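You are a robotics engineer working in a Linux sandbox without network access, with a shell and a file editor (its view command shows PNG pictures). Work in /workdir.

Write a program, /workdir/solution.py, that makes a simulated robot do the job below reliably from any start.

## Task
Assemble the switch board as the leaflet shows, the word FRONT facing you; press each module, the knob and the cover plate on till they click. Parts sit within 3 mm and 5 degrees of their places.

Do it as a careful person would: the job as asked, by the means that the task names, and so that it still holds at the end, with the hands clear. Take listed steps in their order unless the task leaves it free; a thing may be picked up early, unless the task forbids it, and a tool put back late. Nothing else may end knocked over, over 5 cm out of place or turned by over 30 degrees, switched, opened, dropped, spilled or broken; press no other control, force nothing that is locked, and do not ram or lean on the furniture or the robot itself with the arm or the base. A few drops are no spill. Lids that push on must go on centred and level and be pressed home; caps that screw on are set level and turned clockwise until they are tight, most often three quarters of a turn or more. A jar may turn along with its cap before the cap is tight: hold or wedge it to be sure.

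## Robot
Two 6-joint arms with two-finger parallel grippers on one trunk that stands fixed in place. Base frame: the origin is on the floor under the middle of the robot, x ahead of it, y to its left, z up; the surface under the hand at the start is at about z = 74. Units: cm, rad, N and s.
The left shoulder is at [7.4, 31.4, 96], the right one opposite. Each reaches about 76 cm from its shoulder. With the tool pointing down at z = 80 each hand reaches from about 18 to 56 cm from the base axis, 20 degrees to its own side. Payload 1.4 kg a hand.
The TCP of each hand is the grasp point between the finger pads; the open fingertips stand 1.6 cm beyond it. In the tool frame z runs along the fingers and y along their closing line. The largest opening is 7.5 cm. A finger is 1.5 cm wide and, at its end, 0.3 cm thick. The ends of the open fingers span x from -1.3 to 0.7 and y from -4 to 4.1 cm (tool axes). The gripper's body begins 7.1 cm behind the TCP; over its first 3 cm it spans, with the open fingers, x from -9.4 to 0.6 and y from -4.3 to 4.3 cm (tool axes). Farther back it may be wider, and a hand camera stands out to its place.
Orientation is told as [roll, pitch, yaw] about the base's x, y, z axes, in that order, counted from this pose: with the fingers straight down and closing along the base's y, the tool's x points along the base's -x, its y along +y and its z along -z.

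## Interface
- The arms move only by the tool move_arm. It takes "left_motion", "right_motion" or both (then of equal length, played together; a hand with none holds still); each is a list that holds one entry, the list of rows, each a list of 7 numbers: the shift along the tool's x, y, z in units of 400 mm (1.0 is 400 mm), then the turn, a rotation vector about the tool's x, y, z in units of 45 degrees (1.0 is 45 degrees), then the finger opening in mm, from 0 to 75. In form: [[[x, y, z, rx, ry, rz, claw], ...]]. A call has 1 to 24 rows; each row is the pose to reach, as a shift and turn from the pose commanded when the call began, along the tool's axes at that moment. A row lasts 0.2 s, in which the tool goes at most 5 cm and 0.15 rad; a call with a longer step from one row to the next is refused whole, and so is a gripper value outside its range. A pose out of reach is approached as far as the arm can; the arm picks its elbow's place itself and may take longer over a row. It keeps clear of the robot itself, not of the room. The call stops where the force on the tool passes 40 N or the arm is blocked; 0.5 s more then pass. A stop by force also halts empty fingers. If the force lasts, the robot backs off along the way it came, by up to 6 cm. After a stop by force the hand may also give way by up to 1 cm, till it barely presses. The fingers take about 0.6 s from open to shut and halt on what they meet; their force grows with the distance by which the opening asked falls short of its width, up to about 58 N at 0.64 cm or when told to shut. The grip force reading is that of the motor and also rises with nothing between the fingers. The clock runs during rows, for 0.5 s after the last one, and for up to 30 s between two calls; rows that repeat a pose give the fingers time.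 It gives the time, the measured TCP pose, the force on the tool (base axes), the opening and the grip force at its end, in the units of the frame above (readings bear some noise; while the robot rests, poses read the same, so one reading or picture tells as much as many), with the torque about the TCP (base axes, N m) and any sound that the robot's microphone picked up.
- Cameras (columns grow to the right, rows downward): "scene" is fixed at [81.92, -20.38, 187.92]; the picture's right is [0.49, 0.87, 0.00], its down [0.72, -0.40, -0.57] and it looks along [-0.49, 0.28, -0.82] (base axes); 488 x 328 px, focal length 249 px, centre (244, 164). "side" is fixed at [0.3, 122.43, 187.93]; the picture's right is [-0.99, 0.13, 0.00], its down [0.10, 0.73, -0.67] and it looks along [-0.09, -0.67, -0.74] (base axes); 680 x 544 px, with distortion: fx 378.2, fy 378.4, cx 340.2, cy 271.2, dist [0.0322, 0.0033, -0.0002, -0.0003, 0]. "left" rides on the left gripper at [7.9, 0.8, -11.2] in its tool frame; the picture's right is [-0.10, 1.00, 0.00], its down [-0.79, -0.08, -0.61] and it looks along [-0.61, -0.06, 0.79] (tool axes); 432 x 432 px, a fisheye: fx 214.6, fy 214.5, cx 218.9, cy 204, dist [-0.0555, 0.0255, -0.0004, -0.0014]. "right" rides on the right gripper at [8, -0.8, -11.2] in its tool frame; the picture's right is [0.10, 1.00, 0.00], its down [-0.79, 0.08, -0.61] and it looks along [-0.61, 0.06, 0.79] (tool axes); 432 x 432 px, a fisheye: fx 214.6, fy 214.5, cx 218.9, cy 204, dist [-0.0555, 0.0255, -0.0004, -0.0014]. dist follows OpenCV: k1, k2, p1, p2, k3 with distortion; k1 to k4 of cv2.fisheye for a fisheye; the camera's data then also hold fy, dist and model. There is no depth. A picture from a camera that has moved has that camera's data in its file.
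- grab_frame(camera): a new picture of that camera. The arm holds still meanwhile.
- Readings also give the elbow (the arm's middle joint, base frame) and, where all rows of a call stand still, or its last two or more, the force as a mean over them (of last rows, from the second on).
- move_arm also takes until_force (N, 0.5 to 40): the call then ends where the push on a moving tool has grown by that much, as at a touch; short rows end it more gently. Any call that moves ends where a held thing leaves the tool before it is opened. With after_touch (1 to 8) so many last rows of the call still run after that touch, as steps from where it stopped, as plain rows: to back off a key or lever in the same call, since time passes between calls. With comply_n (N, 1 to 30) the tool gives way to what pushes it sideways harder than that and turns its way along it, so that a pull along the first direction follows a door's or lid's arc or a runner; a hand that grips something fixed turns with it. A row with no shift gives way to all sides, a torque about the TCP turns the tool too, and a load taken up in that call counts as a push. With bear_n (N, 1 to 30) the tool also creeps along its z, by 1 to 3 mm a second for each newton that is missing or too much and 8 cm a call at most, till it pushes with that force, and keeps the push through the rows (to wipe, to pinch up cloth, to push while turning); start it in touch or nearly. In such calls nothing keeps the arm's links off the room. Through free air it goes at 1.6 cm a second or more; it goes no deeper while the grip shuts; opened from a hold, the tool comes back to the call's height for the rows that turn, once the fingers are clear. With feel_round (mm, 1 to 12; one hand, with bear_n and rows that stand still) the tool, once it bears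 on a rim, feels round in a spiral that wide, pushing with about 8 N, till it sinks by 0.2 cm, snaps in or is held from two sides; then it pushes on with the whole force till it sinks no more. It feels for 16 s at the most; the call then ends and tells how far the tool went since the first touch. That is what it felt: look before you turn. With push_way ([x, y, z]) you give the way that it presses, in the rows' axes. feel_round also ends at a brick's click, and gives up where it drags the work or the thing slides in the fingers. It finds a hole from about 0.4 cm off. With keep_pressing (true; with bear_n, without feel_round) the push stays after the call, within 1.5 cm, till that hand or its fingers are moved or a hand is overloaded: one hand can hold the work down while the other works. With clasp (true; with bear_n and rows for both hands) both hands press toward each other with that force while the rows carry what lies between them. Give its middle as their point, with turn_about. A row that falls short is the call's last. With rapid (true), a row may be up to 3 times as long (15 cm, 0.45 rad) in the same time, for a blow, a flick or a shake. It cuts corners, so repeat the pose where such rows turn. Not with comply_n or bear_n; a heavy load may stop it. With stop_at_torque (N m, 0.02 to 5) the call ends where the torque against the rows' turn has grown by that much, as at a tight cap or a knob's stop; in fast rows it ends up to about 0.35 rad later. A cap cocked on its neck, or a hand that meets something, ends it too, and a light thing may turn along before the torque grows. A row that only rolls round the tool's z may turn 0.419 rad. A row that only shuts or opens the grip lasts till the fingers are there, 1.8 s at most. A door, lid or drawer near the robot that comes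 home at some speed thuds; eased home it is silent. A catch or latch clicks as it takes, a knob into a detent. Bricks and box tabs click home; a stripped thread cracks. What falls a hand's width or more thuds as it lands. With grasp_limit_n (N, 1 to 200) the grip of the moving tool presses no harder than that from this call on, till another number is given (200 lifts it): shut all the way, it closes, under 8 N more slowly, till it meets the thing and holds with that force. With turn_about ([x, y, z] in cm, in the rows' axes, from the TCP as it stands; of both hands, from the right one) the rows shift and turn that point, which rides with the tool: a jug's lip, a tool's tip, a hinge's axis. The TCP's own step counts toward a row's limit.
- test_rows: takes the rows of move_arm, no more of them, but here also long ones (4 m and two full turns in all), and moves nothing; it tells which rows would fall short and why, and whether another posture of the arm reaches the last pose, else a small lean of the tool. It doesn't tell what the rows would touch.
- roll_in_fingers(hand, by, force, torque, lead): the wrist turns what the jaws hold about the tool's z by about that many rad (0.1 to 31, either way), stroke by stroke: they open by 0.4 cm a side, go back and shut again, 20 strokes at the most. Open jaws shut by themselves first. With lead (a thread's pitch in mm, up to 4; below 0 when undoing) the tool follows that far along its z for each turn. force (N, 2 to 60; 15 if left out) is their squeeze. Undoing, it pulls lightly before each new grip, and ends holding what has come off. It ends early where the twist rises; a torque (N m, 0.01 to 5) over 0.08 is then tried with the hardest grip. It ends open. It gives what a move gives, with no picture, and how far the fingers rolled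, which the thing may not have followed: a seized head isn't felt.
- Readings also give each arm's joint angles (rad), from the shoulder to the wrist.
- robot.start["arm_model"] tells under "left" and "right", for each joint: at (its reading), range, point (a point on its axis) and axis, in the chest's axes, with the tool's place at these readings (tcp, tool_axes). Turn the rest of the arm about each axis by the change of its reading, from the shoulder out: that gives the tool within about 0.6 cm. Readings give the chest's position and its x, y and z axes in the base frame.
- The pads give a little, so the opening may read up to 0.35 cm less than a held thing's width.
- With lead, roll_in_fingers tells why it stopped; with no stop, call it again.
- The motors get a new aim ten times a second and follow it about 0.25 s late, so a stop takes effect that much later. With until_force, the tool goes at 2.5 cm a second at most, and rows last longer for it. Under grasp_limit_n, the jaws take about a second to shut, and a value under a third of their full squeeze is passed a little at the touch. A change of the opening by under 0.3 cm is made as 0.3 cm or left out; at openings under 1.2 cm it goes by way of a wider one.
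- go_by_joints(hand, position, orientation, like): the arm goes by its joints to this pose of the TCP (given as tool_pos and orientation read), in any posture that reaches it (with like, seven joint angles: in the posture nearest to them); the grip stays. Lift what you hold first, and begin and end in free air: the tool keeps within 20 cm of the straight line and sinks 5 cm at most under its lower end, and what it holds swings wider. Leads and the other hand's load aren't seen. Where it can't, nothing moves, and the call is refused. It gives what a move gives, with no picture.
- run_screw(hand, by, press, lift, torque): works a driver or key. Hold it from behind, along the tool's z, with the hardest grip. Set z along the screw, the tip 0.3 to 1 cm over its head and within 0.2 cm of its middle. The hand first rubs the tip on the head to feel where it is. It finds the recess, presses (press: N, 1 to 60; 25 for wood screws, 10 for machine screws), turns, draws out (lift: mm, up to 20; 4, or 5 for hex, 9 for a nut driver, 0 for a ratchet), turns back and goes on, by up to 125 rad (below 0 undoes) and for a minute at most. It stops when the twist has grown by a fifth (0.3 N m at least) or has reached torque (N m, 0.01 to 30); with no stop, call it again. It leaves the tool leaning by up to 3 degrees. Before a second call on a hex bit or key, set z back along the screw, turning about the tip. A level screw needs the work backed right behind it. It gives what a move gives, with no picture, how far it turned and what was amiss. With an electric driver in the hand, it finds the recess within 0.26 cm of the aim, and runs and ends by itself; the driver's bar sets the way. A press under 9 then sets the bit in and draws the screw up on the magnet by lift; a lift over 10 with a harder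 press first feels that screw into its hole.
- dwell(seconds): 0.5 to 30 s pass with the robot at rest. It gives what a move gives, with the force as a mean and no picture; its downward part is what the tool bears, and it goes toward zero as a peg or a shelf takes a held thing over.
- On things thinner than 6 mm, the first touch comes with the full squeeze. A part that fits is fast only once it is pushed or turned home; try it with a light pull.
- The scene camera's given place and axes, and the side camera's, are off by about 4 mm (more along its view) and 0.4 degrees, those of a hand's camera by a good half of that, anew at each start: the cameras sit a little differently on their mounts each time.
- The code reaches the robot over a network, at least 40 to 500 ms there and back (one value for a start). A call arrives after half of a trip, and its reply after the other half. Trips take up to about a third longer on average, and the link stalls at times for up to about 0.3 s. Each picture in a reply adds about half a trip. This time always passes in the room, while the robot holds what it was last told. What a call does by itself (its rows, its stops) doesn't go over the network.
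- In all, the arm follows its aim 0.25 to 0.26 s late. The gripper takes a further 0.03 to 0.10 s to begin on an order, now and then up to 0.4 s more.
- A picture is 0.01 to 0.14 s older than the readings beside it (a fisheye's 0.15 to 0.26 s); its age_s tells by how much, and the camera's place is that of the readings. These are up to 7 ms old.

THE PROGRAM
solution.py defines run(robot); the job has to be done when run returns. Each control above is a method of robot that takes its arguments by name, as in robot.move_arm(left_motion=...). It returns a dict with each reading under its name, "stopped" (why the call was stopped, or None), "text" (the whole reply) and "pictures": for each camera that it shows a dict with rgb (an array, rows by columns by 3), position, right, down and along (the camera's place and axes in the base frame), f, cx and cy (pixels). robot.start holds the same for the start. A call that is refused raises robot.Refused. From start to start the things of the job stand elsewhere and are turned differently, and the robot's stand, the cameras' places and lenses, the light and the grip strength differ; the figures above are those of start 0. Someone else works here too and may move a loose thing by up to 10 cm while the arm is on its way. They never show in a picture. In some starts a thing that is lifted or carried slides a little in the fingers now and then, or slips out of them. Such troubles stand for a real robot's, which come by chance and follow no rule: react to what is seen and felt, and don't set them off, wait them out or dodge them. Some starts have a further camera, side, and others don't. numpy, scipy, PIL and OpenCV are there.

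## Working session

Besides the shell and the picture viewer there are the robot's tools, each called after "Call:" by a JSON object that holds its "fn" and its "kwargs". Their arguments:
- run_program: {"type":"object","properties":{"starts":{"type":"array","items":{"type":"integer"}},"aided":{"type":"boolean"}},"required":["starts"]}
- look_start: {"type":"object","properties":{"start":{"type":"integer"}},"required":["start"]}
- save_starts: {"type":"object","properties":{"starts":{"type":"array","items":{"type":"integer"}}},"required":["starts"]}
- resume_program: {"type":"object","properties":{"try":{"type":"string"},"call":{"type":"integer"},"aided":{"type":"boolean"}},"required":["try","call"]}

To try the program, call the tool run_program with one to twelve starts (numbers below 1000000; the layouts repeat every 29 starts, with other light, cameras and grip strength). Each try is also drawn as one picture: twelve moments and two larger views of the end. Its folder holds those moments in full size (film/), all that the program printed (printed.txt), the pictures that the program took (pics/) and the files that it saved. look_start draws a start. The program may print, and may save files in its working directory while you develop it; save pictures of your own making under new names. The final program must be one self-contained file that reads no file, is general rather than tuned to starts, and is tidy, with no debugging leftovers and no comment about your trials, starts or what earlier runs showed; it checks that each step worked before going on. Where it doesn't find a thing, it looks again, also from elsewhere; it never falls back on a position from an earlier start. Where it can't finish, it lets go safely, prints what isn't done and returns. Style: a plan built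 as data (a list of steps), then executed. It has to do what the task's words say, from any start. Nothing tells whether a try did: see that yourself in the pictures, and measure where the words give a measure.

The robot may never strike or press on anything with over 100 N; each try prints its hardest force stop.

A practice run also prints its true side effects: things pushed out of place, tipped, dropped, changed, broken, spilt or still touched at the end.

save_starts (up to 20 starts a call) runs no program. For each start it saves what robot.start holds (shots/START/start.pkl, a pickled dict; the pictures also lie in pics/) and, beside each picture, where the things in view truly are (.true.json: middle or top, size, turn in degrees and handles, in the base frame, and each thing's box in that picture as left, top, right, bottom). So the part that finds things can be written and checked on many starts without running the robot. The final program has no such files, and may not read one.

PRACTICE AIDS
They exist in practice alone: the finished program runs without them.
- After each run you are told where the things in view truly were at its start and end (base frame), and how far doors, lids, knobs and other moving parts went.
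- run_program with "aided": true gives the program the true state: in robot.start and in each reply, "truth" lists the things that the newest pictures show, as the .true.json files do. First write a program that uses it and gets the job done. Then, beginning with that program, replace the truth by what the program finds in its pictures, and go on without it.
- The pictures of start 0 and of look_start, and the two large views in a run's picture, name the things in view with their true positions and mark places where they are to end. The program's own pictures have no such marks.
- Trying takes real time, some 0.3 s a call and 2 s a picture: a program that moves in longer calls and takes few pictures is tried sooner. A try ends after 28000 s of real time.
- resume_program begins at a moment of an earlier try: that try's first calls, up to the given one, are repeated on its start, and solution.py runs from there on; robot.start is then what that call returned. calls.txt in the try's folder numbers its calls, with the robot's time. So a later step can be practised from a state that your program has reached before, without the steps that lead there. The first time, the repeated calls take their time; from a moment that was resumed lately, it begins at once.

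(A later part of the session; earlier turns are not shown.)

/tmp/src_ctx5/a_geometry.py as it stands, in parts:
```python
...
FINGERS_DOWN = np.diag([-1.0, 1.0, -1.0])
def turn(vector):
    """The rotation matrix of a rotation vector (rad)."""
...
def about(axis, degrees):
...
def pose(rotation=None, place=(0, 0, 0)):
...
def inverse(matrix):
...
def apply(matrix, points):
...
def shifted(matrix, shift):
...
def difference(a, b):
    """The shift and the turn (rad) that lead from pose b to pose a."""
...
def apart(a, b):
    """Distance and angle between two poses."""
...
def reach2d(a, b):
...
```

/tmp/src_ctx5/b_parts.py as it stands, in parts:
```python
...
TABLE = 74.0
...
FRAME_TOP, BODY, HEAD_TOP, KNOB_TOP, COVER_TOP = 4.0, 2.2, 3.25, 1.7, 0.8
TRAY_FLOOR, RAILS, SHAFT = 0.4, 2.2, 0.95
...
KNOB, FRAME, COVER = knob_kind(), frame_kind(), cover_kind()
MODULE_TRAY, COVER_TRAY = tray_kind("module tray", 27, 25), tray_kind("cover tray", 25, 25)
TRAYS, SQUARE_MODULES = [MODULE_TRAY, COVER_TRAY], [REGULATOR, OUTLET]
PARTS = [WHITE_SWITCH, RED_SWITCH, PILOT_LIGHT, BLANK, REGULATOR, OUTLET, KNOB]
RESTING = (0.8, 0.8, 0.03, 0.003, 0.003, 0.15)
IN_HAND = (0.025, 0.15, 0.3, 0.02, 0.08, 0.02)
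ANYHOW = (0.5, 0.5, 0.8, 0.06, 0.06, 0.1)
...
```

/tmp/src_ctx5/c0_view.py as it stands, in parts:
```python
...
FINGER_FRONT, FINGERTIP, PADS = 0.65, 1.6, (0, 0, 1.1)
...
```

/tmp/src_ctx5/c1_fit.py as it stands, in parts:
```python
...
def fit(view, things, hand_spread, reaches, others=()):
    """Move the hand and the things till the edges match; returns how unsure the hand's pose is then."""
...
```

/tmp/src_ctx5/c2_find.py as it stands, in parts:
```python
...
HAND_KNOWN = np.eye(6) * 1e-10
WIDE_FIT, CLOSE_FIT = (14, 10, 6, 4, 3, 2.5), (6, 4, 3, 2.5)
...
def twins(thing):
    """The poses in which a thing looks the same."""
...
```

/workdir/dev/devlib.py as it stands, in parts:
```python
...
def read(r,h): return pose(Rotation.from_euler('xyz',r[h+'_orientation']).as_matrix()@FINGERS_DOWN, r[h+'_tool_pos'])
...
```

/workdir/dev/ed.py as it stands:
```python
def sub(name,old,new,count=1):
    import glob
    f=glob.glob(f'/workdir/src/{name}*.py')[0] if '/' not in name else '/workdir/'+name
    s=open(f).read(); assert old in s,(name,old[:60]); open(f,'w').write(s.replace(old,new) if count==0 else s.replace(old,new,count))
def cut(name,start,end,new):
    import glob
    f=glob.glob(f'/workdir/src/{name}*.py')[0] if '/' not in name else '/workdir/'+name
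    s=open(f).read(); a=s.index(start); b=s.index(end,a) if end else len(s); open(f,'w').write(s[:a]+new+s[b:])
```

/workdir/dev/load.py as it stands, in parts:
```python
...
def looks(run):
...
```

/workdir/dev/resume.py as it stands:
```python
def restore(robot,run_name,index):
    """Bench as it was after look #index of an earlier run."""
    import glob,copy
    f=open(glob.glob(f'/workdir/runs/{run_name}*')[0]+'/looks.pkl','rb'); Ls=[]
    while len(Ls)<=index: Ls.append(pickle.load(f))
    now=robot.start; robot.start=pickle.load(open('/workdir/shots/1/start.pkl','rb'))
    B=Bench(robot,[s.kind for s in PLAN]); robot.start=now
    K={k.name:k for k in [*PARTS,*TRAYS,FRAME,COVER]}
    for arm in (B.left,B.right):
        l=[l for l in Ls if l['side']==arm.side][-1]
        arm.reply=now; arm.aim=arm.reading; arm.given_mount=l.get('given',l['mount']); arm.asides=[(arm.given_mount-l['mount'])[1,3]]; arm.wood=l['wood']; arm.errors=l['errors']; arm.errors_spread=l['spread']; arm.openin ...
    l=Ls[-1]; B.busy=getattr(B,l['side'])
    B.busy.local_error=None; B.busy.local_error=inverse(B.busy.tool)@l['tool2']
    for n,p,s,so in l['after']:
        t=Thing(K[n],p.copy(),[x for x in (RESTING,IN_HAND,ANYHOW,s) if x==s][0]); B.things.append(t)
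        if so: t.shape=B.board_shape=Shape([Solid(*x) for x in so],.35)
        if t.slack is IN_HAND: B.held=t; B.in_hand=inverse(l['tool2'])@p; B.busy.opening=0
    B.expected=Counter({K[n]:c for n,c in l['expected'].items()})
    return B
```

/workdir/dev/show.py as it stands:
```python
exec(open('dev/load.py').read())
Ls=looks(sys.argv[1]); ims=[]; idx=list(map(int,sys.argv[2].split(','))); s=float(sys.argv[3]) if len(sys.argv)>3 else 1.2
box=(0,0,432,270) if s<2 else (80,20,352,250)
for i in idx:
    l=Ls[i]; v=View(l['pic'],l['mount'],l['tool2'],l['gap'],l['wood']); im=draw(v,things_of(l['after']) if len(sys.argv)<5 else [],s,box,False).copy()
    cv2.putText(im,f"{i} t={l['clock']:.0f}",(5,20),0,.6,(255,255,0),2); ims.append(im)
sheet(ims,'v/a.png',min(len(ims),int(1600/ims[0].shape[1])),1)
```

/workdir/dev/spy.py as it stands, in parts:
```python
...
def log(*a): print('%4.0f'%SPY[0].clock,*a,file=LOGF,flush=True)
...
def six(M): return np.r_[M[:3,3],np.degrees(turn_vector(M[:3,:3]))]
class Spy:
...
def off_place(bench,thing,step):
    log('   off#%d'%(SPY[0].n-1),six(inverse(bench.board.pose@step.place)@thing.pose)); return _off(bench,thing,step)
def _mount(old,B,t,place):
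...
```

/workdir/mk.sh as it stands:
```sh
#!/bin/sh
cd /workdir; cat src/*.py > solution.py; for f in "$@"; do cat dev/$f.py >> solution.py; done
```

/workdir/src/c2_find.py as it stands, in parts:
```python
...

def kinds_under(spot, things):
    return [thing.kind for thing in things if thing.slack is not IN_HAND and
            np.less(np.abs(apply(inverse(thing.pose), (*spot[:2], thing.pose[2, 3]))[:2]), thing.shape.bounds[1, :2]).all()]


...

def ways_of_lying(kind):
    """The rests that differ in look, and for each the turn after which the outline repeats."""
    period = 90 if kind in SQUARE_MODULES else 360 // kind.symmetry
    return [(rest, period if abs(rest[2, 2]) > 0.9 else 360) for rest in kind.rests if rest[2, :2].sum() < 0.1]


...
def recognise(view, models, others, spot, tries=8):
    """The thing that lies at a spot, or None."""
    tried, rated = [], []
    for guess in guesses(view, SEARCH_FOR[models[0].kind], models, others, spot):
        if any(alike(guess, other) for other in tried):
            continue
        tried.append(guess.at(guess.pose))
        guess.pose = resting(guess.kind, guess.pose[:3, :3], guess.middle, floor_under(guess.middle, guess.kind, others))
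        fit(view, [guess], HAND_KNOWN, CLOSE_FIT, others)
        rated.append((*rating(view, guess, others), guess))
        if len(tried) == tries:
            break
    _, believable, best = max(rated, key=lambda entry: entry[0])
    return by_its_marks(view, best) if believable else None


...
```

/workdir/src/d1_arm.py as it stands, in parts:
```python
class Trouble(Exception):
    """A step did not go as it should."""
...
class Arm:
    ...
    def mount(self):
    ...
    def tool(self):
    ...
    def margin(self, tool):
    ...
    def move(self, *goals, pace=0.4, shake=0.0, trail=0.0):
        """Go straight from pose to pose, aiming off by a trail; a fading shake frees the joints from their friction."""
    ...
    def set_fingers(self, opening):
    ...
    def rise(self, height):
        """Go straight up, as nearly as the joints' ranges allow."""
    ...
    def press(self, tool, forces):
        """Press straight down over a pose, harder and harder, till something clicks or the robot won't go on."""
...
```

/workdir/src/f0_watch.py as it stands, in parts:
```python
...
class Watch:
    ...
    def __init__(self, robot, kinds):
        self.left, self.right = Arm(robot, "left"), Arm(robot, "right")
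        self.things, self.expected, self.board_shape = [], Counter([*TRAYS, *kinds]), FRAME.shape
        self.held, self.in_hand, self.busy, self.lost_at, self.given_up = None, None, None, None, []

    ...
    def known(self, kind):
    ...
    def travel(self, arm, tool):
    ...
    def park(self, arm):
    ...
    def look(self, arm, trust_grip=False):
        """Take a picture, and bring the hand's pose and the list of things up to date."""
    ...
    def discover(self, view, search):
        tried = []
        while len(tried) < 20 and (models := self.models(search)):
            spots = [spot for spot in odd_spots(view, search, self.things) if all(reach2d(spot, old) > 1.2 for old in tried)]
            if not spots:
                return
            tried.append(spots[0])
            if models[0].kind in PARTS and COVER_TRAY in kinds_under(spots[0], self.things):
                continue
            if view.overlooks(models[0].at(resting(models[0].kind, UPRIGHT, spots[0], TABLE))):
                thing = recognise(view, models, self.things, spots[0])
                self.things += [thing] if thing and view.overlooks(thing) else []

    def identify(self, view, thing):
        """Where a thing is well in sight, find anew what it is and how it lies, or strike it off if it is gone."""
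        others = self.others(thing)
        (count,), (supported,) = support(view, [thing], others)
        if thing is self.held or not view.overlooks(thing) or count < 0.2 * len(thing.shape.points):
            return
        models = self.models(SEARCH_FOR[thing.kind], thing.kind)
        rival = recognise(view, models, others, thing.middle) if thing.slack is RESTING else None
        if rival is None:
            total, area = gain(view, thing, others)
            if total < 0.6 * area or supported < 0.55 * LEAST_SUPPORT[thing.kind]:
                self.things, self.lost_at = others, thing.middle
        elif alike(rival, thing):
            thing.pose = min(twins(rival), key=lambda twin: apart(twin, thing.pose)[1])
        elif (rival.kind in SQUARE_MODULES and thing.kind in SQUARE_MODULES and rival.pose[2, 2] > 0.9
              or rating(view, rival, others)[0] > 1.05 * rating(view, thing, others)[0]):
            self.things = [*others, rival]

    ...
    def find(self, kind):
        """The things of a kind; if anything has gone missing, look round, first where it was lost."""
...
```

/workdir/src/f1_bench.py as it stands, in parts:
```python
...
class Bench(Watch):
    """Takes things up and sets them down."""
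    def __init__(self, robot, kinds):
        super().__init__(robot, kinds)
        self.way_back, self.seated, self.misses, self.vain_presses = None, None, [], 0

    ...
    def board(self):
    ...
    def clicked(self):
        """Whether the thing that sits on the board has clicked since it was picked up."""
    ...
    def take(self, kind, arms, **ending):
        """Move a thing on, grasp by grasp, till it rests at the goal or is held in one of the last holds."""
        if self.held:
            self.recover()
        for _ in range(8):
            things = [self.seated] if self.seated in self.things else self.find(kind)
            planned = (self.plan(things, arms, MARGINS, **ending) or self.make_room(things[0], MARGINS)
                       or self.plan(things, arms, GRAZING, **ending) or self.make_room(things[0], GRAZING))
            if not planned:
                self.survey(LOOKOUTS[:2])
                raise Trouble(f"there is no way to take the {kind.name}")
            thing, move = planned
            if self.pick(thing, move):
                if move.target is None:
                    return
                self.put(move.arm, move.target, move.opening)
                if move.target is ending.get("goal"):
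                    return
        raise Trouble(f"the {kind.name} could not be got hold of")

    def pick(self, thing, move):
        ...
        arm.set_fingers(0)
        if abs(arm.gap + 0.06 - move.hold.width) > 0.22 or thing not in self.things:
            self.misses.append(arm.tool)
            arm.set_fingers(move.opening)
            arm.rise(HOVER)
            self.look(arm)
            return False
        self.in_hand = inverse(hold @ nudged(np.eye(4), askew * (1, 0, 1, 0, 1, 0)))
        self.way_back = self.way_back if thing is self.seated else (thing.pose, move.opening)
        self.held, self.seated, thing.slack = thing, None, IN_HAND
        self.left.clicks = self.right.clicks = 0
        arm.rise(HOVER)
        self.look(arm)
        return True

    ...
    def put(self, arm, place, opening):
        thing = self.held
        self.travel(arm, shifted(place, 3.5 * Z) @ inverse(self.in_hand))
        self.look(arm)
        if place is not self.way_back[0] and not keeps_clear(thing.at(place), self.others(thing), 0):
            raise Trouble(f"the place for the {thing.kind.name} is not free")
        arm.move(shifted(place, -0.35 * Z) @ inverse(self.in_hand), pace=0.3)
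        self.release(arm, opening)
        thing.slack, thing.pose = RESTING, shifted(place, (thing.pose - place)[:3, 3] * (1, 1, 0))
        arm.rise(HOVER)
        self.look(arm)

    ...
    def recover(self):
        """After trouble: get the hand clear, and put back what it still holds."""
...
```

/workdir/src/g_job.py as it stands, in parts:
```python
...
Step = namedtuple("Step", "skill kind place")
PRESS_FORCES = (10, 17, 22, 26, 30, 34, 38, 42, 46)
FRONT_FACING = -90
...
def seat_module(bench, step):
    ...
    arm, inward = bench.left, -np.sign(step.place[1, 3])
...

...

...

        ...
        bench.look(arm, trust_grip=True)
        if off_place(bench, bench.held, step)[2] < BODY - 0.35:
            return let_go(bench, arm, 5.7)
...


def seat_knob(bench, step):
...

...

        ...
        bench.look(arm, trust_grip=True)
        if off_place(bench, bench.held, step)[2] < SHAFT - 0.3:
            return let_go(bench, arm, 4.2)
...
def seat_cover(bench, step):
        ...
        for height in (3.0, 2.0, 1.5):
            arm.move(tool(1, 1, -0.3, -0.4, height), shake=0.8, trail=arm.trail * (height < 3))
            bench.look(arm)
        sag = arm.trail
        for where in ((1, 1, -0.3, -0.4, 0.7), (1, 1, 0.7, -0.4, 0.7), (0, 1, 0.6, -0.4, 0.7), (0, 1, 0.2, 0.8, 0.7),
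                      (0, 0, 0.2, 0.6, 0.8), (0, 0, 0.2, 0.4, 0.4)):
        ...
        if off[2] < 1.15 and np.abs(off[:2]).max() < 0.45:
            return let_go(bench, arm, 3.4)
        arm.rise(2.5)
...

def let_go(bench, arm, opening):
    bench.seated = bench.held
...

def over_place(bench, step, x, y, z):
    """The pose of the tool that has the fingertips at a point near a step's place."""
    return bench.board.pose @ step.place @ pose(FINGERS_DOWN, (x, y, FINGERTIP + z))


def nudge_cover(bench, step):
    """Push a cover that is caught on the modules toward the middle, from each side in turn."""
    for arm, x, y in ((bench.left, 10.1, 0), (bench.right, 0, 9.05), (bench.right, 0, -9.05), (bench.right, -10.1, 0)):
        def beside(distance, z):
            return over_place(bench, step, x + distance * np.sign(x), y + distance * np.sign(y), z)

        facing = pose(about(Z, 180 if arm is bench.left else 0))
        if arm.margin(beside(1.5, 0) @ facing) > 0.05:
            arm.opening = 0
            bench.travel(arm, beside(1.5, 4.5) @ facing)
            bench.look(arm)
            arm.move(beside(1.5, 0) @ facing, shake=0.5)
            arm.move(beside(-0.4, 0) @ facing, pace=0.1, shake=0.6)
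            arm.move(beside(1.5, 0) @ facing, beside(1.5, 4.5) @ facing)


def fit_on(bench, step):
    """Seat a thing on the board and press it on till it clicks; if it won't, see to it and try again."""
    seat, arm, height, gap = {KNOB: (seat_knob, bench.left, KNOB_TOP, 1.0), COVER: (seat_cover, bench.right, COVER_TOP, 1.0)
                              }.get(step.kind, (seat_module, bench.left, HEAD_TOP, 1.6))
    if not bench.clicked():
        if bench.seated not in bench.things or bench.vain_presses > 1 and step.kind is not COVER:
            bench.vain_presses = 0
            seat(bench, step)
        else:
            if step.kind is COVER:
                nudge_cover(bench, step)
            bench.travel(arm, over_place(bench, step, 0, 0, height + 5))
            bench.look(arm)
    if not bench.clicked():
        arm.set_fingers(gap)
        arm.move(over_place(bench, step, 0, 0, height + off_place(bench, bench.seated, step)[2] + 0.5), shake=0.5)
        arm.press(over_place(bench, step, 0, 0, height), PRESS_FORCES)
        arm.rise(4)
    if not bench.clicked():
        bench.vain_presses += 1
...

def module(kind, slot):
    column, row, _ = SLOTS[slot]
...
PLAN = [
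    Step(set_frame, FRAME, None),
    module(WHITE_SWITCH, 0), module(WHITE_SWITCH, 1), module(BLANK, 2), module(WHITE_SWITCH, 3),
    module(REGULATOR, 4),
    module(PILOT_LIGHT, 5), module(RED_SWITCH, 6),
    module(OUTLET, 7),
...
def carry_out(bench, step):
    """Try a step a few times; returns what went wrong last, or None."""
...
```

View /workdir/v/a.png

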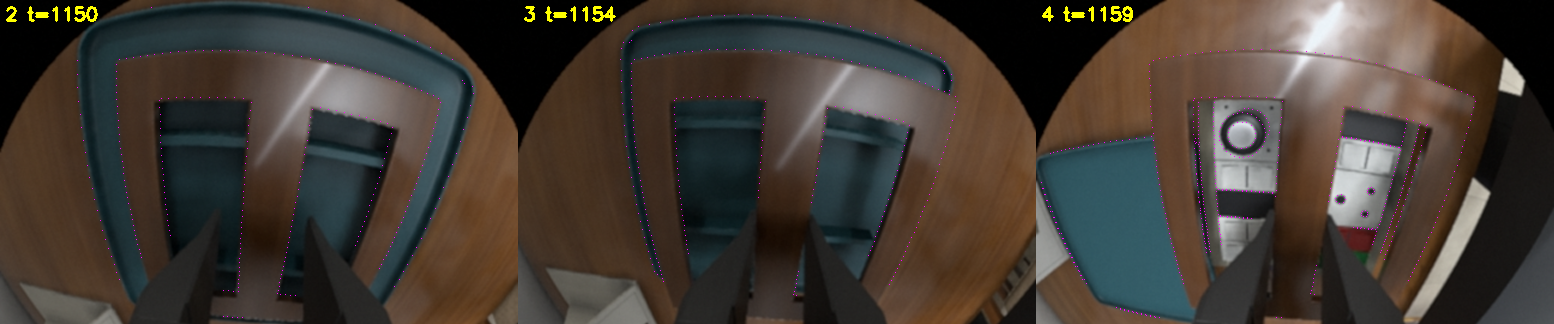

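```bash
cd /workdir && cat > /tmp/e8.py <<'EOF'
exec(open('/workdir/dev/ed.py').read())
cut('c2','def kinds_under','def ways_of_lying','''def bases_under(spot, things):
    """The trays and the frame, as far as they lie under a spot, each under its kind."""
    return {thing.kind: thing for thing in things if thing.kind in (FRAME, *TRAYS) and thing.slack is not IN_HAND and
            np.less(np.abs(apply(inverse(thing.pose), (*spot[:2], thing.pose[2, 3]))[:2]), thing.shape.bounds[1, :2]).all()}


def floor_under(spot, kind, others):
    """The height of what a thing would rest on at a spot."""
    bases = bases_under(spot, others) if kind in (COVER, *PARTS) else {}
    if FRAME in bases:
        shape, local = bases[FRAME].shape, apply(inverse(bases[FRAME].pose), (*spot[:2], TABLE))
        near = np.maximum(shape.low - local, local - shape.high)[:, :2].max(1) < 0.3 * kind.shape.radius
        return TABLE + shape.high[near & ~shape.round, 2].max()
    return TABLE + max((TRAY_FLOOR if base is MODULE_TRAY else RAILS for base in bases), default=0)


''')
sub('c2','''        fit(view, [guess], HAND_KNOWN, CLOSE_FIT, others)
''','''        guess.slack = ANYHOW if guess.kind is not FRAME and FRAME in bases_under(guess.middle, others) else RESTING
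        fit(view, [guess], HAND_KNOWN, CLOSE_FIT, others)
''')
sub('f0','kinds_under','bases_under')
sub('f0','if thing.slack is RESTING else None','if thing is not self.seated else None')
sub('f0','self.held, self.in_hand, self.busy, self.lost_at, self.given_up = None, None, None, None, []','self.held, self.in_hand, self.seated, self.busy, self.lost_at, self.given_up = None, None, None, None, None, []')
sub('f1','self.way_back, self.seated, self.misses, self.vain_presses = None, None, [], 0','self.way_back, self.misses, self.vain_presses = None, [], 0')
EOF
python /tmp/e8.py; grep -n kinds_under src/*.py dev/*.py; cat > dev/x2.py <<'EOF'

RUN,LOOK=open('/workdir/dev/which').read().split()
def run(robot):
    robot=Spy(robot); B=restore(robot,RUN,int(LOOK))
    for arm in (B.left,B.right): arm.aim_is_sure=False
    with contextlib.suppress(Trouble): B.recover()
    print(carry_out(B,PLAN[-1]))
EOF
echo "027_start138 4" > dev/which; sed -i "s/l=\[l for l in Ls if l\['side'\]==arm.side\]\[-1\]/l=([l for l in Ls if l['side']==arm.side] or [None])[-1]\n        if l is None: arm.reply=now; arm.aim=arm.reading; continue/" dev/resume.py; ./mk.sh spy resume x2
```

```text
(no output)
```

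Call:
{"fn": "resume_program", "kwargs": {"try": "027_start138", "call": 649}}

```text
start 138: the program crashed; ended at 1167 s after 1 calls; force stops 0; side effects: sb cover is still touched; picture: runs/028_start138/film.png
truly, at the start (base frame, cm): switch board frame middle [53.5, -10.2, 76.0], turned 164.0 degrees; white switch module middle [52.8, 19.8, 76.1], turned -90.0 degrees; white switch module middle [40.2, 32.4, 75.1], turned -84.0 degrees; black blank module middle [44.5, 5.7, 75.4], turned 93.0 degrees; white switch module middle [52.8, 7.8, 76.1], turned -90.0 degrees; fan regulator module middle [61.0, 24.8, 76.5], turned -90.0 degrees; green pilot light module middle [61.7, 11.4, 75.4], turned -89.0 degrees; red switch module middle [49.6, 12.1, 75.5], turned 96.0 degrees; three-pin outlet module middle [61.0, 16.3, 76.0], turned -90.0 degrees; white switch module middle [45.3, 16.3, 75.5], turned -60.0 degrees; black blank module middle [49.7, 27.8, 75.4], turned 77.0 degrees; round fan knob middle [61.0, 7.8, 75.2], turned -90.0 degrees; brown cover plate middle [53.3, -36.6, 76.6], turned -88.0 degrees; yellow t-shirt middle [40.4, 66.7, 76.8], its own corners (two of the hem, then the upper outer ends) [[38.1, 61.6, 74.1], [32.6, 71.8, 74.2], [32.2, 71.1, 74.2], [45.1, 64.3, 74.1]], the middle of its top edge [46.2, 71.5, 74.5], 19% lying open; cover tray middle [53.3, -36.6, 75.1], turned -88.0 degrees; module tray middle [52.8, 16.8, 74.7], turned -90.0 degrees
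truly, at the end (base frame, cm): switch board frame middle [31.5, 6.5, 76.0], turned -90.0 degrees; white switch module middle [35.4, 12.1, 77.6], turned -90.0 degrees; white switch module middle [27.6, 3.1, 77.6], turned 90.0 degrees; black blank module middle [35.3, 7.6, 77.5], turned 90.0 degrees; white switch module middle [35.3, 5.3, 77.6], turned -90.0 degrees; fan regulator module middle [35.3, 2.0, 78.0], turned 90.0 degrees; green pilot light module middle [27.7, 12.1, 77.5], turned 90.0 degrees; red switch module middle [27.7, 9.9, 77.6], turned 89.0 degrees; three-pin outlet module middle [27.7, 6.5, 77.5], turned -90.0 degrees; white switch module middle [35.4, 9.8, 77.6], turned 90.0 degrees; black blank module middle [27.6, 0.9, 77.5], turned 90.0 degrees; round fan knob middle [35.3, 2.0, 80.0], turned -127.0 degrees; brown cover plate middle [32.0, 6.0, 87.0], turned -90.0 degrees; module tray middle [52.8, 16.8, 74.7], turned -90.0 degrees; yellow t-shirt middle [40.4, 66.7, 76.8], its own corners (two of the hem, then the upper outer ends) [[38.1, 61.6, 74.1], [32.6, 71.8, 74.2], [32.2, 71.1, 74.2], [45.1, 64.3, 74.1]], the middle of its top edge [46.2, 71.5, 74.5], 19% lying open
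Traceback (most recent call last):
  File "solution.py", line 1722, in run
    with contextlib.suppress(Trouble): B.recover()
                                       ~~~~~~~~~^^
  File "solution.py", line 1665, in <lambda>
    old=getattr(cls,name); setattr(cls,name,lambda *a,**k:f(old,*a,**k))
                                                          ~^^^^^^^^^^^^
  File "solution.py", line 1680, in _recover
    import sys; log('RECOVER #%d call %d'%(SPY[0].n,SPY[0].calls)); return old(B)
                                                                           ~~~^^^
  File "solution.py", line 1418, in recover
    self.put(arm, *self.way_back)
    ~~~~~~~~^^^^^^^^^^^^^^^^^^^^^
TypeError: Value after * must be an iterable, not NoneType
```

```bash
cd /workdir && cut -c1-150 runs/028_start138/log.txt | head -30; python dev/cov.py 028_start138 0,27 | sed 's/sup.*//' | tr -s ' '
```

```text
   0 RECOVER #0 call 0
```

```bash
cd /workdir && echo "025_start138 208" > dev/which; ./mk.sh spy resume x1
```

```text
(no output)
```

Call:
{"fn": "resume_program", "kwargs": {"try": "025_start138", "call": 632}}

```text
start 138: the program ran to its end; ended at 1308 s after 92 calls; force stops 0; side effects: none; picture: runs/029_start138/film.png
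truly, at the start (base frame, cm): switch board frame middle [53.5, -10.2, 76.0], turned 164.0 degrees; white switch module middle [52.8, 19.8, 76.1], turned -90.0 degrees; white switch module middle [40.2, 32.4, 75.1], turned -84.0 degrees; black blank module middle [44.5, 5.7, 75.4], turned 93.0 degrees; white switch module middle [52.8, 7.8, 76.1], turned -90.0 degrees; fan regulator module middle [61.0, 24.8, 76.5], turned -90.0 degrees; green pilot light module middle [61.7, 11.4, 75.4], turned -89.0 degrees; red switch module middle [49.6, 12.1, 75.5], turned 96.0 degrees; three-pin outlet module middle [61.0, 16.3, 76.0], turned -90.0 degrees; white switch module middle [45.3, 16.3, 75.5], turned -60.0 degrees; black blank module middle [49.7, 27.8, 75.4], turned 77.0 degrees; round fan knob middle [61.0, 7.8, 75.2], turned -90.0 degrees; brown cover plate middle [53.3, -36.6, 76.6], turned -88.0 degrees; yellow t-shirt middle [40.4, 66.7, 76.8], its own corners (two of the hem, then the upper outer ends) [[38.1, 61.6, 74.1], [32.6, 71.8, 74.2], [32.2, 71.1, 74.2], [45.1, 64.3, 74.1]], the middle of its top edge [46.2, 71.5, 74.5], 19% lying open; cover tray middle [53.3, -36.6, 75.1], turned -88.0 degrees; module tray middle [52.8, 16.8, 74.7], turned -90.0 degrees
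truly, at the end (base frame, cm): switch board frame middle [31.5, 6.5, 76.0], turned -90.0 degrees; white switch module middle [35.3, 12.1, 77.6], turned -90.0 degrees; white switch module middle [27.6, 3.2, 77.6], turned 90.0 degrees; black blank module middle [35.3, 7.6, 77.5], turned 90.0 degrees; white switch module middle [35.3, 5.4, 77.6], turned -90.0 degrees; fan regulator module middle [35.3, 2.0, 78.0], turned 90.0 degrees; green pilot light module middle [27.6, 12.2, 77.4], turned 90.0 degrees; red switch module middle [27.6, 9.9, 77.6], turned 90.0 degrees; three-pin outlet module middle [27.6, 6.5, 77.5], turned -90.0 degrees; white switch module middle [35.3, 9.9, 77.6], turned 90.0 degrees; black blank module middle [27.6, 0.9, 77.4], turned 90.0 degrees; round fan knob middle [35.3, 2.0, 80.0], turned -127.0 degrees; brown cover plate middle [31.5, 6.5, 78.4], turned -90.0 degrees; module tray middle [52.8, 16.8, 74.7], turned -90.0 degrees; yellow t-shirt middle [40.4, 66.7, 76.8], its own corners (two of the hem, then the upper outer ends) [[38.1, 61.6, 74.1], [32.6, 71.8, 74.2], [32.2, 71.1, 74.2], [45.1, 64.3, 74.1]], the middle of its top edge [46.2, 71.5, 74.5], 19% lying open
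None
```

```bash
cd /workdir && cut -c1-130 runs/029_start138/log.txt | head -20; python dev/cov.py 029_start138 4,23 | sed 's/sup.*//; s/tool.*pred/pred/' | tr -s ' '
```

```text
   0 pick? cover [ 53.  -37.2  76.6] up [-0.  0.  1.] right tilt 0 w 2.88 open 5.1 merit 6.2 last #0 call 0
1154     True 2.93 [-0.05  0.02 -0.18 -0.12  0.49  0.15]
1200    off#14 [ 0.1   0.15  1.   -0.75  0.1  -0.09]
1244    off#25 [ 0.24  0.27  0.98 -0.58 -0.21  0.22]
1288    off#36 [ 0.07  0.13  0.91 -1.02  0.05 -0.4 ]
1295    off#36 [ 0.12  0.28  0.91 -0.84 -0.04 -0.43]
1303    call 89 None ['heard: snap'] [0.2, 1.0, 22.2]
1306 press 1 3 [-0.04  0.02 -0.14  0.03 -0.24  0.13]
1308 MOUNT cover [ 0.12  0.28  0.91 -0.84 -0.04 -0.43] board [ 31.13   6.47 -90.2 ] #37 call 91
4 1159 cover [ 0.07 -0.14 3.73 0.93 -0.17 -0.06] board [ 31.31 6.16 74.06 -90.81] pred [-0.1 0.01 6. ] 
5 1165 cover [-0.52 -0.43 3.89 5.77 -5. 0.83] board [ 31.39 6.18 74.02 -91.02] pred [-0.83 -0.53 5.61] 
6 1169 cover [-0.42 -0.61 3.45 5.81 -5.11 0.06] board [ 31.39 6.25 74.02 -91.02] pred [-0.65 -0.64 5.18] 
7 1172 cover [-0.39 -0.71 2.69 6.22 -4.64 0.22] board [ 31.29 6.3 74.02 -90.91] pred [-0.64 -0.64 4.51] 
8 1176 cover [-0.41 -0.56 1.68 5.84 -4.94 0.4 ] board [ 31.29 6.22 74.02 -90.9 ] pred [-0.78 -0.54 3.53] 
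9 1180 cover [ 0.09 -0.66 1.74 6.17 -4.53 -0.18] board [ 31.17 6.32 74.02 -90.63] pred [-0.07 -0.51 3.56] 
10 1187 cover [ 0.14 -0.64 1.27 5.69 0.93 -0.76] board [ 31.16 6.31 74.02 -90.37] pred [ 0.04 -0.57 3.18] 
11 1192 cover [ 0.05 0.13 1.27 4.37 -0.07 0.24] board [ 31.07 6.26 74.02 -90.52] pred [-0.13 0.17 3.07] 
12 1197 cover [ 0.08 0.15 0.99 -0.77 -0.06 0.01] board [ 31.14 6.32 74.02 -90.46] pred [0.02 0.21 2.78] 
13 1200 cover [ 0.1 0.14 1. -0.76 0.05 -0.09] board [ 31.2 6.35 74.02 -90.46] pred [0.01 0.23 2.83] 
14 1200 cover [ 0.1 0.15 1. -0.75 0.1 -0.09] board [ 31.19 6.35 74.02 -90.47] pred [-0.02 0.31 2.83] 
15 1204 cover [ 0.11 0.14 3.69 1.04 -0.17 0.59] board [ 31.42 6.28 74.02 -90.68] pred [-0.17 0.03 5.84] 
16 1210 cover [-0.6 -0.64 3.84 5.83 -4.74 0.39] board [ 31.29 6.37 74.01 -90.77] pred [-0.71 -0.45 5.52] 
17 1214 cover [-0.34 -0.72 3.55 5.75 -5.28 0.14] board [ 31.3 6.36 74.01 -90.74] pred [-0.64 -0.72 5.28] 
18 1217 cover [-0.53 -0.53 2.56 6.11 -4.63 0.28] board [ 31.27 6.37 74.01 -90.73] pred [-0.77 -0.5 4.39] 
19 1220 cover [-0.39 -0.62 2. 5.74 -5.15 0.15] board [ 31.23 6.38 74.01 -90.54] pred [-0.64 -0.56 3.82] 
20 1225 cover [ 0.49 -0.86 2.05 5.64 -5.18 0.41] board [ 31.15 6.43 74.01 -90.65] pred [ 0.25 -0.7 3.89] 
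21 1231 cover [ 0.66 -0.79 1.4 5.12 -0.02 -0.17] board [ 31.19 6.37 74.01 -90.54] pred [ 0.43 -0.85 3.33] 
22 1236 cover [ 0.09 0.14 1.48 3.73 0.08 -0.03] board [ 31.08 6.37 74.01 -90.41] pred [-0.03 0.25 3.2 ] 
23 1240 cover [ 0.18 0.38 1. -0.49 -0.26 0.18] board [ 31.22 6.37 74.01 -90.55] pred [0.06 0.36 2.88] 
```

```bash
cd /workdir && cat > /tmp/t.py <<'EOF'
exec(open('dev/load.py').read())
np.set_printoptions(suppress=True,precision=2,linewidth=200)
class R: pass
r=R(); r.start=pickle.load(open(f'shots/1/start.pkl','rb')); B=Bench(r,[s.kind for s in PLAN])
for fx,fy in ((31,6.3),(30,7),(32,9)):
  P=pose(about(Z,-90),(fx,fy,74))@PLAN[-1].place
  for x,y in ((12.3,0),(0,10.5),(0,-10.5),(-12.3,0)):
    print((fx,fy),(x,y),[[round(arm.margin(P@pose(FINGERS_DOWN,(x,y,FINGERTIP+z))@pose(about(Z,f))),2) for f in (0,180) for z in (0,4.5)] for arm in (B.left,B.right)])
import re
v=[]
for f in glob.glob('runs/02[135]*/log.txt'):
    L=open(f).read().split('\n'); kind=None
    for i,l in enumerate(L):
        if 'pick?' in l: kind=l.split('pick? ')[1].split(' [')[0]
        if 'off#' in l and 'off#' in L[i+1] and l.split('[')[0].split()[-1]==L[i+1].split('[')[0].split()[-1]: v.append((kind,[float(x) for x in l.split('[')[1].strip(']').split()]))
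for sel in (lambda k:k=='knob',lambda k:k not in('knob','cover')):
    a=np.array([x for k,x in v if sel(k)]); print(len(a),'min',a.min(0),'max',a.max(0),'sd',a.std(0))
EOF
python /tmp/t.py | sed 's/np.float64//g'
```

```text
(31, 6.3) (12.3, 0) [[(0.22), (0.22), (0.85), (0.77)], [(-0.26), (-0.26), (-0.57), (-0.57)]]
(31, 6.3) (0, 10.5) [[(-0.44), (-0.44), (0.92), (0.75)], [(0.66), (0.52), (-0.66), (-0.66)]]
(31, 6.3) (0, -10.5) [[(-0.01), (-0.01), (0.6), (0.46)], [(-0.26), (-0.26), (-0.24), (-0.24)]]
(31, 6.3) (-12.3, 0) [[(-0.41), (-0.41), (0.52), (0.38)], [(0.8), (0.65), (-0.18), (-0.18)]]
(30, 7) (12.3, 0) [[(0.23), (0.23), (0.79), (0.78)], [(-0.26), (-0.26), (-0.59), (-0.59)]]
(30, 7) (0, 10.5) [[(-0.45), (-0.45), (0.89), (0.76)], [(0.65), (0.51), (-0.69), (-0.69)]]
(30, 7) (0, -10.5) [[(-0.01), (-0.01), (0.64), (0.5)], [(-0.26), (-0.26), (-0.27), (-0.27)]]
(30, 7) (-12.3, 0) [[(-0.42), (-0.42), (0.56), (0.42)], [(0.8), (0.65), (-0.21), (-0.21)]]
(32, 9) (12.3, 0) [[(0.33), (0.33), (0.83), (0.78)], [(-0.26), (-0.26), (-0.58), (-0.58)]]
(32, 9) (0, 10.5) [[(-0.33), (-0.33), (0.85), (0.77)], [(0.57), (0.43), (-0.66), (-0.66)]]
(32, 9) (0, -10.5) [[(0.06), (0.06), (0.62), (0.49)], [(-0.26), (-0.26), (-0.27), (-0.27)]]
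(32, 9) (-12.3, 0) [[(-0.35), (-0.35), (0.58), (0.44)], [(0.74), (0.59), (-0.22), (-0.22)]]
7 min [-0.2   0.01  0.14 -0.1  -0.38 -0.22] max [0.09 0.11 0.5  0.39 0.25 0.03] sd [0.09 0.03 0.12 0.16 0.22 0.09]
100 min [-0.25 -0.2   0.53 -1.08 -0.73 -0.81] max [0.34 0.08 1.67 1.23 1.72 0.56] sd [0.1  0.05 0.31 0.42 0.45 0.26]
```

```bash
cd /workdir && cat > /tmp/e9.py <<'EOF'
exec(open('/workdir/dev/ed.py').read())
sub('f1','''            things = [self.seated] if self.seated in self.things else self.find(kind)
''','''            things = self.find(kind)
            things = [thing for thing in things if FRAME in bases_under(thing.middle, self.things)] or things
''')
sub('f1','''        self.way_back = self.way_back if thing is self.seated else (thing.pose, move.opening)
        self.held, self.seated, thing.slack = thing, None, IN_HAND
''','''        self.held, self.way_back, self.seated, thing.slack = thing, (thing.pose, move.opening), None, IN_HAND
''')
sub('f1','''        thing.slack, thing.pose = RESTING, shifted(place, (thing.pose - place)[:3, 3] * (1, 1, 0))
''','''        thing.pose = shifted(place, (thing.pose - place)[:3, 3] * (1, 1, 0))
        thing.slack = slack_at(thing, self.things)
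''')
sub('c2','''        guess.slack = ANYHOW if guess.kind is not FRAME and FRAME in bases_under(guess.middle, others) else RESTING
''','''        guess.slack = slack_at(guess, others)
''')
sub('c2','''def ways_of_lying''','''def slack_at(thing, others):
    """A thing lies flat, unless it has come to lie on the board."""
    return ANYHOW if thing.kind in (COVER, *PARTS) and FRAME in bases_under(thing.middle, others) else RESTING


def ways_of_lying''')
sub('g','if off_place(bench, bench.held, step)[2] < BODY - 0.35:','if sits(bench, bench.held, step):')
sub('g','if off_place(bench, bench.held, step)[2] < SHAFT - 0.3:','if sits(bench, bench.held, step):')
cut('g','''        for where in ((1, 1, -0.3''','''            return let_go(bench, arm, 3.4)''','''        for where in ((1, 1, -0.3, -0.35, 0.55), (1, 1, 0.55, -0.35, 0.55), (0, 1, 0.5, -0.35, 0.55), (0, 1, 0.1, 0.7, 0.6),
                      (0, 0, 0.1, 0.5, 0.7), (0, 0, 0.1, 0.3, 0.4)):
            arm.move(tool(*where), pace=0.15, shake=0.7, trail=sag)
        bench.look(arm)
        if sits(bench, bench.held, step):
''')
sub('g','arm.move(tool(1, 1, -0.3, -0.4, height)','arm.move(tool(1, 1, -0.3, -0.35, height)')
sub('g','''def let_go(''','''def sits(bench, thing, step):
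    """Whether a thing has sunk far enough into its place to be pressed home."""
    off, askew = off_place(bench, thing, step), min(apart(twin, bench.board.pose @ step.place)[1] for twin in twins(thing))
    return askew < 12 and np.abs(off[:2]).max() < 0.5 and off[2] < FITTINGS.get(step.kind, MODULE_FITTING).proud


def let_go(''')
cut('g','def over_place(','def module(','''def over_place(bench, step, x, y, z):
    """The pose of the tool that has the fingertips at a point near a step's place."""
    return bench.board.pose @ step.place @ pose(FINGERS_DOWN, (x, y, FINGERTIP + z))


def nudge_cover(bench, step):
    """Push a cover that is caught on the modules toward the middle, from each side in turn."""
    arm, half_turn = bench.left, pose(about(Z, 180))
    arm.opening = 0
    for side, edge in ((-X, 11.0), (Y, 9.1), (X, 11.0), (-Y, 9.1)):
        above, beside, against = (over_place(bench, step, *(edge + distance) * side + height * Z) @ half_turn
                                  for distance, height in ((1.4, 4.5), (1.4, 0), (-0.8, 0)))
        bench.travel(arm, above)
        bench.look(arm)
        arm.move(beside, shake=0.5)
        arm.move(against, pace=0.1, shake=0.6)
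        arm.move(beside, above)


def fit_on(bench, step):
    """Seat a thing on the board and press it on till it clicks; if it won't, see to it and try again."""
    fitting = FITTINGS.get(step.kind, MODULE_FITTING)
    arm, top = getattr(bench, fitting.side), fitting.top
    if not bench.clicked():
        bench.seated = next((thing for thing in bench.find(step.kind) if sits(bench, thing, step)), None)
        if bench.seated is None or bench.vain_presses > 1:
            bench.vain_presses = 0
            fitting.seat(bench, step)
        else:
            if step.kind is COVER and bench.vain_presses:
                nudge_cover(bench, step)
            bench.travel(arm, over_place(bench, step, 0, 0, top + 4))
            bench.look(arm)
    if not bench.clicked():
        arm.set_fingers(fitting.press_opening)
        arm.move(over_place(bench, step, 0, 0, top + off_place(bench, bench.seated, step)[2] + 0.5), shake=0.5)
        arm.press(over_place(bench, step, 0, 0, top), PRESS_FORCES)
        arm.rise(4)
    if not bench.clicked():
        bench.vain_presses += 1
        bench.look(arm)
        raise Trouble(f"the {step.kind.name} did not click")
    bench.mount(bench.seated, step.place)
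    bench.look(arm)


MODULE_FITTING = Fitting(seat_module, "left", BODY - 0.35, HEAD_TOP, 1.6)
FITTINGS = {KNOB: Fitting(seat_knob, "left", SHAFT - 0.3, KNOB_TOP, 1.0), COVER: Fitting(seat_cover, "right", 1.15, COVER_TOP, 1.0)}


''')
sub('g','''PRESS_FORCES =''','''Fitting = namedtuple("Fitting", "seat side proud top press_opening")
PRESS_FORCES =''')
sub('dev/spy.py','''    log('   off#%d'%(SPY[0].n-1),six(inverse(bench.board.pose@step.place)@thing.pose)); return''','''    if reach2d(thing.middle,bench.board.middle)<11: log('   off#%d'%(SPY[0].n-1),six(inverse(bench.board.pose@step.place)@thing.pose))
    return''')
EOF
python /tmp/e9.py; cat > dev/x3.py <<'EOF'

RUN,LOOK,STEP,DROPS=open('/workdir/dev/which').read().split()
DROPS=[tuple(map(float,d.split(':'))) for d in DROPS.split(',')]
def run(robot):
    robot=Spy(robot); B=restore(robot,RUN,int(LOOK)); first,last=map(int,STEP.split('-'))
    for s in PLAN[1:first]:
        if s.kind is KNOB and B.known(KNOB): B.mount(B.known(KNOB)[0],s.place)
    for arm in (B.left,B.right): arm.aim_is_sure=False
    global hover
    real=hover
    def hover(bench,arm,place):
        real(bench,arm,place)
        if DROPS:
            d=DROPS.pop(0)
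            if d[2]>-5:
                arm.move(shifted(arm.tool,d)); w=arm.gap; log('DROP',d); arm.set_fingers(w+1.5); arm.rise(1); arm.set_fingers(0); bench.look(arm)
    for s in PLAN[first:last+1]: log('RESULT',carry_out(B,s))
    B.park(B.busy)
EOF
echo "025_start138 208 12-12 1.5:1:0.5,8:-18:0" > dev/which; ./mk.sh spy resume x3
```

```text
(no output)
```

Call:
{"fn": "resume_program", "kwargs": {"try": "025_start138", "call": 632}}

```text
start 138: the program ran to its end; ended at 1469 s after 138 calls; force stops 0; side effects: none; picture: runs/030_start138/film.png
truly, at the start (base frame, cm): switch board frame middle [53.5, -10.2, 76.0], turned 164.0 degrees; white switch module middle [52.8, 19.8, 76.1], turned -90.0 degrees; white switch module middle [40.2, 32.4, 75.1], turned -84.0 degrees; black blank module middle [44.5, 5.7, 75.4], turned 93.0 degrees; white switch module middle [52.8, 7.8, 76.1], turned -90.0 degrees; fan regulator module middle [61.0, 24.8, 76.5], turned -90.0 degrees; green pilot light module middle [61.7, 11.4, 75.4], turned -89.0 degrees; red switch module middle [49.6, 12.1, 75.5], turned 96.0 degrees; three-pin outlet module middle [61.0, 16.3, 76.0], turned -90.0 degrees; white switch module middle [45.3, 16.3, 75.5], turned -60.0 degrees; black blank module middle [49.7, 27.8, 75.4], turned 77.0 degrees; round fan knob middle [61.0, 7.8, 75.2], turned -90.0 degrees; brown cover plate middle [53.3, -36.6, 76.6], turned -88.0 degrees; yellow t-shirt middle [40.4, 66.7, 76.8], its own corners (two of the hem, then the upper outer ends) [[38.1, 61.6, 74.1], [32.6, 71.8, 74.2], [32.2, 71.1, 74.2], [45.1, 64.3, 74.1]], the middle of its top edge [46.2, 71.5, 74.5], 19% lying open; cover tray middle [53.3, -36.6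, 75.1], turned -88.0 degrees; module tray middle [52.8, 16.8, 74.7], turned -90.0 degrees
truly, at the end (base frame, cm): switch board frame middle [31.5, 6.5, 76.0], turned -90.0 degrees; white switch module middle [35.4, 12.1, 77.6], turned -90.0 degrees; white switch module middle [27.6, 3.1, 77.6], turned 90.0 degrees; black blank module middle [35.3, 7.6, 77.5], turned 90.0 degrees; white switch module middle [35.3, 5.3, 77.6], turned -90.0 degrees; fan regulator module middle [35.3, 2.0, 78.0], turned 90.0 degrees; green pilot light module middle [27.7, 12.1, 77.4], turned 90.0 degrees; red switch module middle [27.7, 9.9, 77.6], turned 89.0 degrees; three-pin outlet module middle [27.7, 6.5, 77.5], turned -90.0 degrees; white switch module middle [35.4, 9.8, 77.6], turned 90.0 degrees; black blank module middle [27.6, 0.9, 77.5], turned 90.0 degrees; round fan knob middle [35.3, 2.0, 80.0], turned -127.0 degrees; brown cover plate middle [32.4, 8.1, 80.3], turned -93.0 degrees; yellow t-shirt middle [40.4, 66.7, 76.8], its own corners (two of the hem, then the upper outer ends) [[38.1, 61.6, 74.1], [32.6, 71.8, 74.2], [32.2, 71.1, 74.2], [45.1, 64.3, 74.1]], the middle of its top edge [46.2, 71.5, 74.5], 19% lying open; cover tray middle [53.3, -36.6, 75.1], turned -88.0 degrees; module tray middle [52.8, 16.8, 74.7], turned -90.0 degrees
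```

```bash
cd /workdir && cut -c1-150 runs/030_start138/log.txt | head -40
```

```text
   0 pick? cover [ 53.  -37.2  76.6] up [-0.  0.  1.] right tilt 0 w 2.88 open 5.1 merit 6.2 last #0 call 0
1154     True 2.93 [ 0.01 -0.03 -0.06 -0.78  0.39 -0.04]
1164 DROP (1.5, 1.0, 0.5)
1168 TROUBLE the cover slipped out of the fingers
1168 RECOVER #5 call 20
1184   look#5 hand 0.1 0.2 -frame[31.  6.]
1232 TROUBLE the cover is nowhere to be seen
1232 RECOVER #14 call 44
1291 TROUBLE the cover is nowhere to be seen
1291 RECOVER #23 call 67
1348 TROUBLE the cover is nowhere to be seen
1348 RECOVER #32 call 90
1405 TROUBLE the cover is nowhere to be seen
1405 RECOVER #41 call 113
1462 TROUBLE the cover is nowhere to be seen
1462 RECOVER #50 call 136
1466 RESULT the cover is nowhere to be seen
```

```bash
cd /workdir && python dev/show.py 030_start138 5,6,7 1.2
```

```text
(no output)
```

View /workdir/v/a.png

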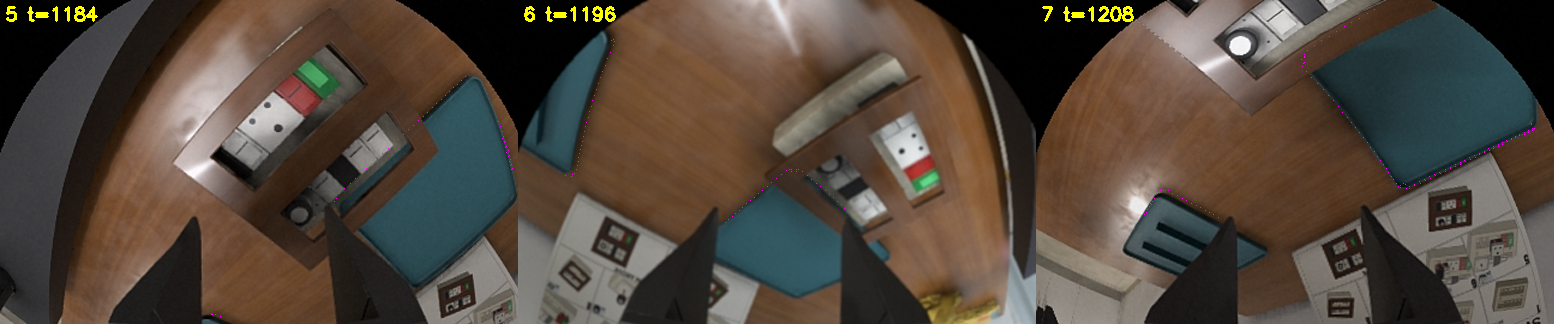

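```bash
cd /workdir && cat > dev/slides.py <<'EOF'
exec(open('dev/load.py').read())
np.set_printoptions(suppress=True,precision=2,linewidth=200)
import os
for d in sorted(sum((glob.glob(f'runs/{a}*') for a in sys.argv[1:]),[])):
    if not os.path.exists(d+'/looks.pkl'): continue
    f=open(d+'/looks.pkl','rb'); out=[]; prev=None; n=0; i=-1
    while 1:
        try: l=pickle.load(f); i+=1
        except Exception: break
        if l['held'] is None: prev=None; continue
        h=[(nm,p) for nm,p,s,_ in l['after'] if s==IN_HAND]
        if not h: continue
        now=inverse(l['tool2'])@h[0][1]; pads=apply(inverse(l['in_hand']),PADS)
        ch=np.r_[apply(now,pads)-PADS,np.degrees(difference(now,l['in_hand'])[3:])]; n+=1
        if np.abs(ch[:3]).max()>.22 or np.abs(ch[3:]).max()>3.5: out.append('#%d%s %s %s'%(i,'' if prev is not None else '*',h[0][0][:5],ch.round(2)))
        prev=now
    print(d[5:],n,'; '.join(out)[:330])
EOF
python dev/slides.py 016 017 021 023 025 | tr -s ' '
```

```text
016_start30 50 #34* blank [-0.01 -0.15 -0.37 -0.18 0.81 0.08]
017_start30 89 #41* blank [ 0. 0.02 0.25 -0.37 0.36 0.49]; #42 blank [ 0.01 -0. 0.14 -0.14 4.01 0.22]; #62* white [ 0.02 -0.13 0.28 -0.06 2.46 0.12]; #97 pilot [-0. -0.06 -0.03 -0.2 4.42 0.44]; #189* cover [-0. -0.34 -0.15 -0.09 0.16 0.22]
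021_start60 113 #72* white [ 0. 0.04 -0.23 0.04 -1.98 -0.2 ]; #77 white [ 0. 0. 0.05 -0.08 4.46 0.17]; #86 white [ 0. 0.2 -0.08 -0.28 -5.37 -0.12]; #105* fan r [-0. 0.22 0.05 0.02 -0.28 0.32]; #111* fan r [-0.01 0.04 -0.22 -0.39 1. 0.71]; #141 pilot [ 0.01 0.05 0.09 -0.11 5.63 0.09]; #178* outle [-0.03 0.18 -0.35
021_start61 118 #18* frame [-0. 0.14 -0.35 0.46 0.62 -0.71]; #50* blank [-0. 0.05 -0.23 -0.23 -1.8 0.25]; #78* white [ 0.02 0.09 0.34 0.07 1.69 -0.17]; #85 white [ 0. -0.01 0.04 -0. 3.83 0. ]; #93* fan r [-0.02 0.17 -0.34 0.02 2.11 0.23]; #130 pilot [ 0. 0.05 0.02 -0.15 4.8 0.02]; #138* red s [-0.02 0.07 -0.22 
021_start62 2 
021_start63 91 #21* white [ 0.02 -0.03 -0.26 -0.01 -3.45 0.1 ]; #22 white [-0.02 0.01 -0.3 -0.14 5.93 0.16]; #42* white [ 0.01 0.01 -0.38 -0.02 -2.51 -0.01]; #43 white [ 0. -0.01 0.06 -0.01 4.81 0.14]; #51* blank [-0.01 -0. -0.29 0.04 1.1 0.03]; #66* white [ 0.01 0.01 -0.3 0.04 -2.18 -0.04]; #67 white [ 0.01 -0.01 0.08 -0.
023_start64 97 #23 white [ 0.01 -0.01 -0.01 0.01 4.59 0.14]; #99 pilot [ 0.01 0.06 0.1 -0.14 6.38 0.11]; #123* red s [-0. -0.01 -0.25 0.07 -1.57 -0.06]; #124 red s [ 0. 0.04 0.08 -0.11 5.12 0.08]; #189* blank [-0. -0.01 -0.29 -0.05 -0.92 0.03]
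023_start80 41 #62* blank [ 0. -0. -0.47 -0.01 -1.41 -0.01]; #71* white [ 0. 0.01 -0.39 -0.02 -1.73 0.01]; #92* fan r [-0. 0.02 -0.25 0.32 -1. 0.08]
023_start89 88 #10 frame [ 0.04 -0. 0.57 -1.65 -0.96 0.28]; #101 pilot [ 0.01 0.04 0.2 -0.14 3.73 -0.03]; #116* red s [ 0.01 0. 0.12 0.08 3.76 -0.1 ]
023_start91 105 #11* frame [-0.07 -0.01 -0.34 -0.19 0.01 0.15]; #39 white [ 0.01 0.03 -0.05 0.16 -5.51 -0.16]; #112 pilot [ 0.02 0.01 0.12 -0.01 3.85 0.18]
025_start118 97 #166 white [ 0. 0.03 0.01 -0.09 3.59 0.06]; #188 blank [ 0.01 0.02 0.04 -0.05 3.62 0.1 ]
025_start122 89 #39* blank [ 0. 0.01 -0.25 0.19 -1.65 -0.06]; #110 red s [ 0.01 -0.05 -0.05 0.09 -3.75 -0.16]; #123 red s [ 0.01 0.02 0.01 -0.09 4.65 0.18]; #131* outle [-0.01 0.04 -0.22 -0.11 0.8 0.27]; #159 white [ 0. 0.02 0.01 -0.16 3.72 0.06]
025_start138 116 #15* white [-0.02 0.03 -0.23 -0.1 2.23 0.01]; #36* white [ 0. 0.02 -0.37 -0.04 -1.6 0.1 ]; #66* white [-0.01 0.02 -0.36 0.14 0.01 -0.28]; #81* fan r [-0.01 0.03 -0.35 0.14 1.14 -0.1 ]; #121 pilot [-0. 0.01 0.04 -0.32 4.68 0.25]; #129* red s [-0.01 0.03 -0.28 0.1 -0.78 -0.25]; #182* blank [ 0. 0. -0.2
025_start146 87 #35 blank [ 0.01 -0.02 -0.1 -0.01 -4.1 -0.09]; #42 blank [ 0.02 -0.02 0.31 -0.04 1.69 0.03]; #94 pilot [-0.01 0.01 -0.04 -0.17 3.52 0.3 ]; #102* red s [-0.01 0.01 -0.26 -0.3 0.62 0.03]; #108* red s [ 0.01 0.03 -0.3 0.07 -2.32 0.01]; #153* blank [ 0.01 -0. 0.22 0.04 -0.43 -0.46]; #166 blank [-0. -0.01 -0. 
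```

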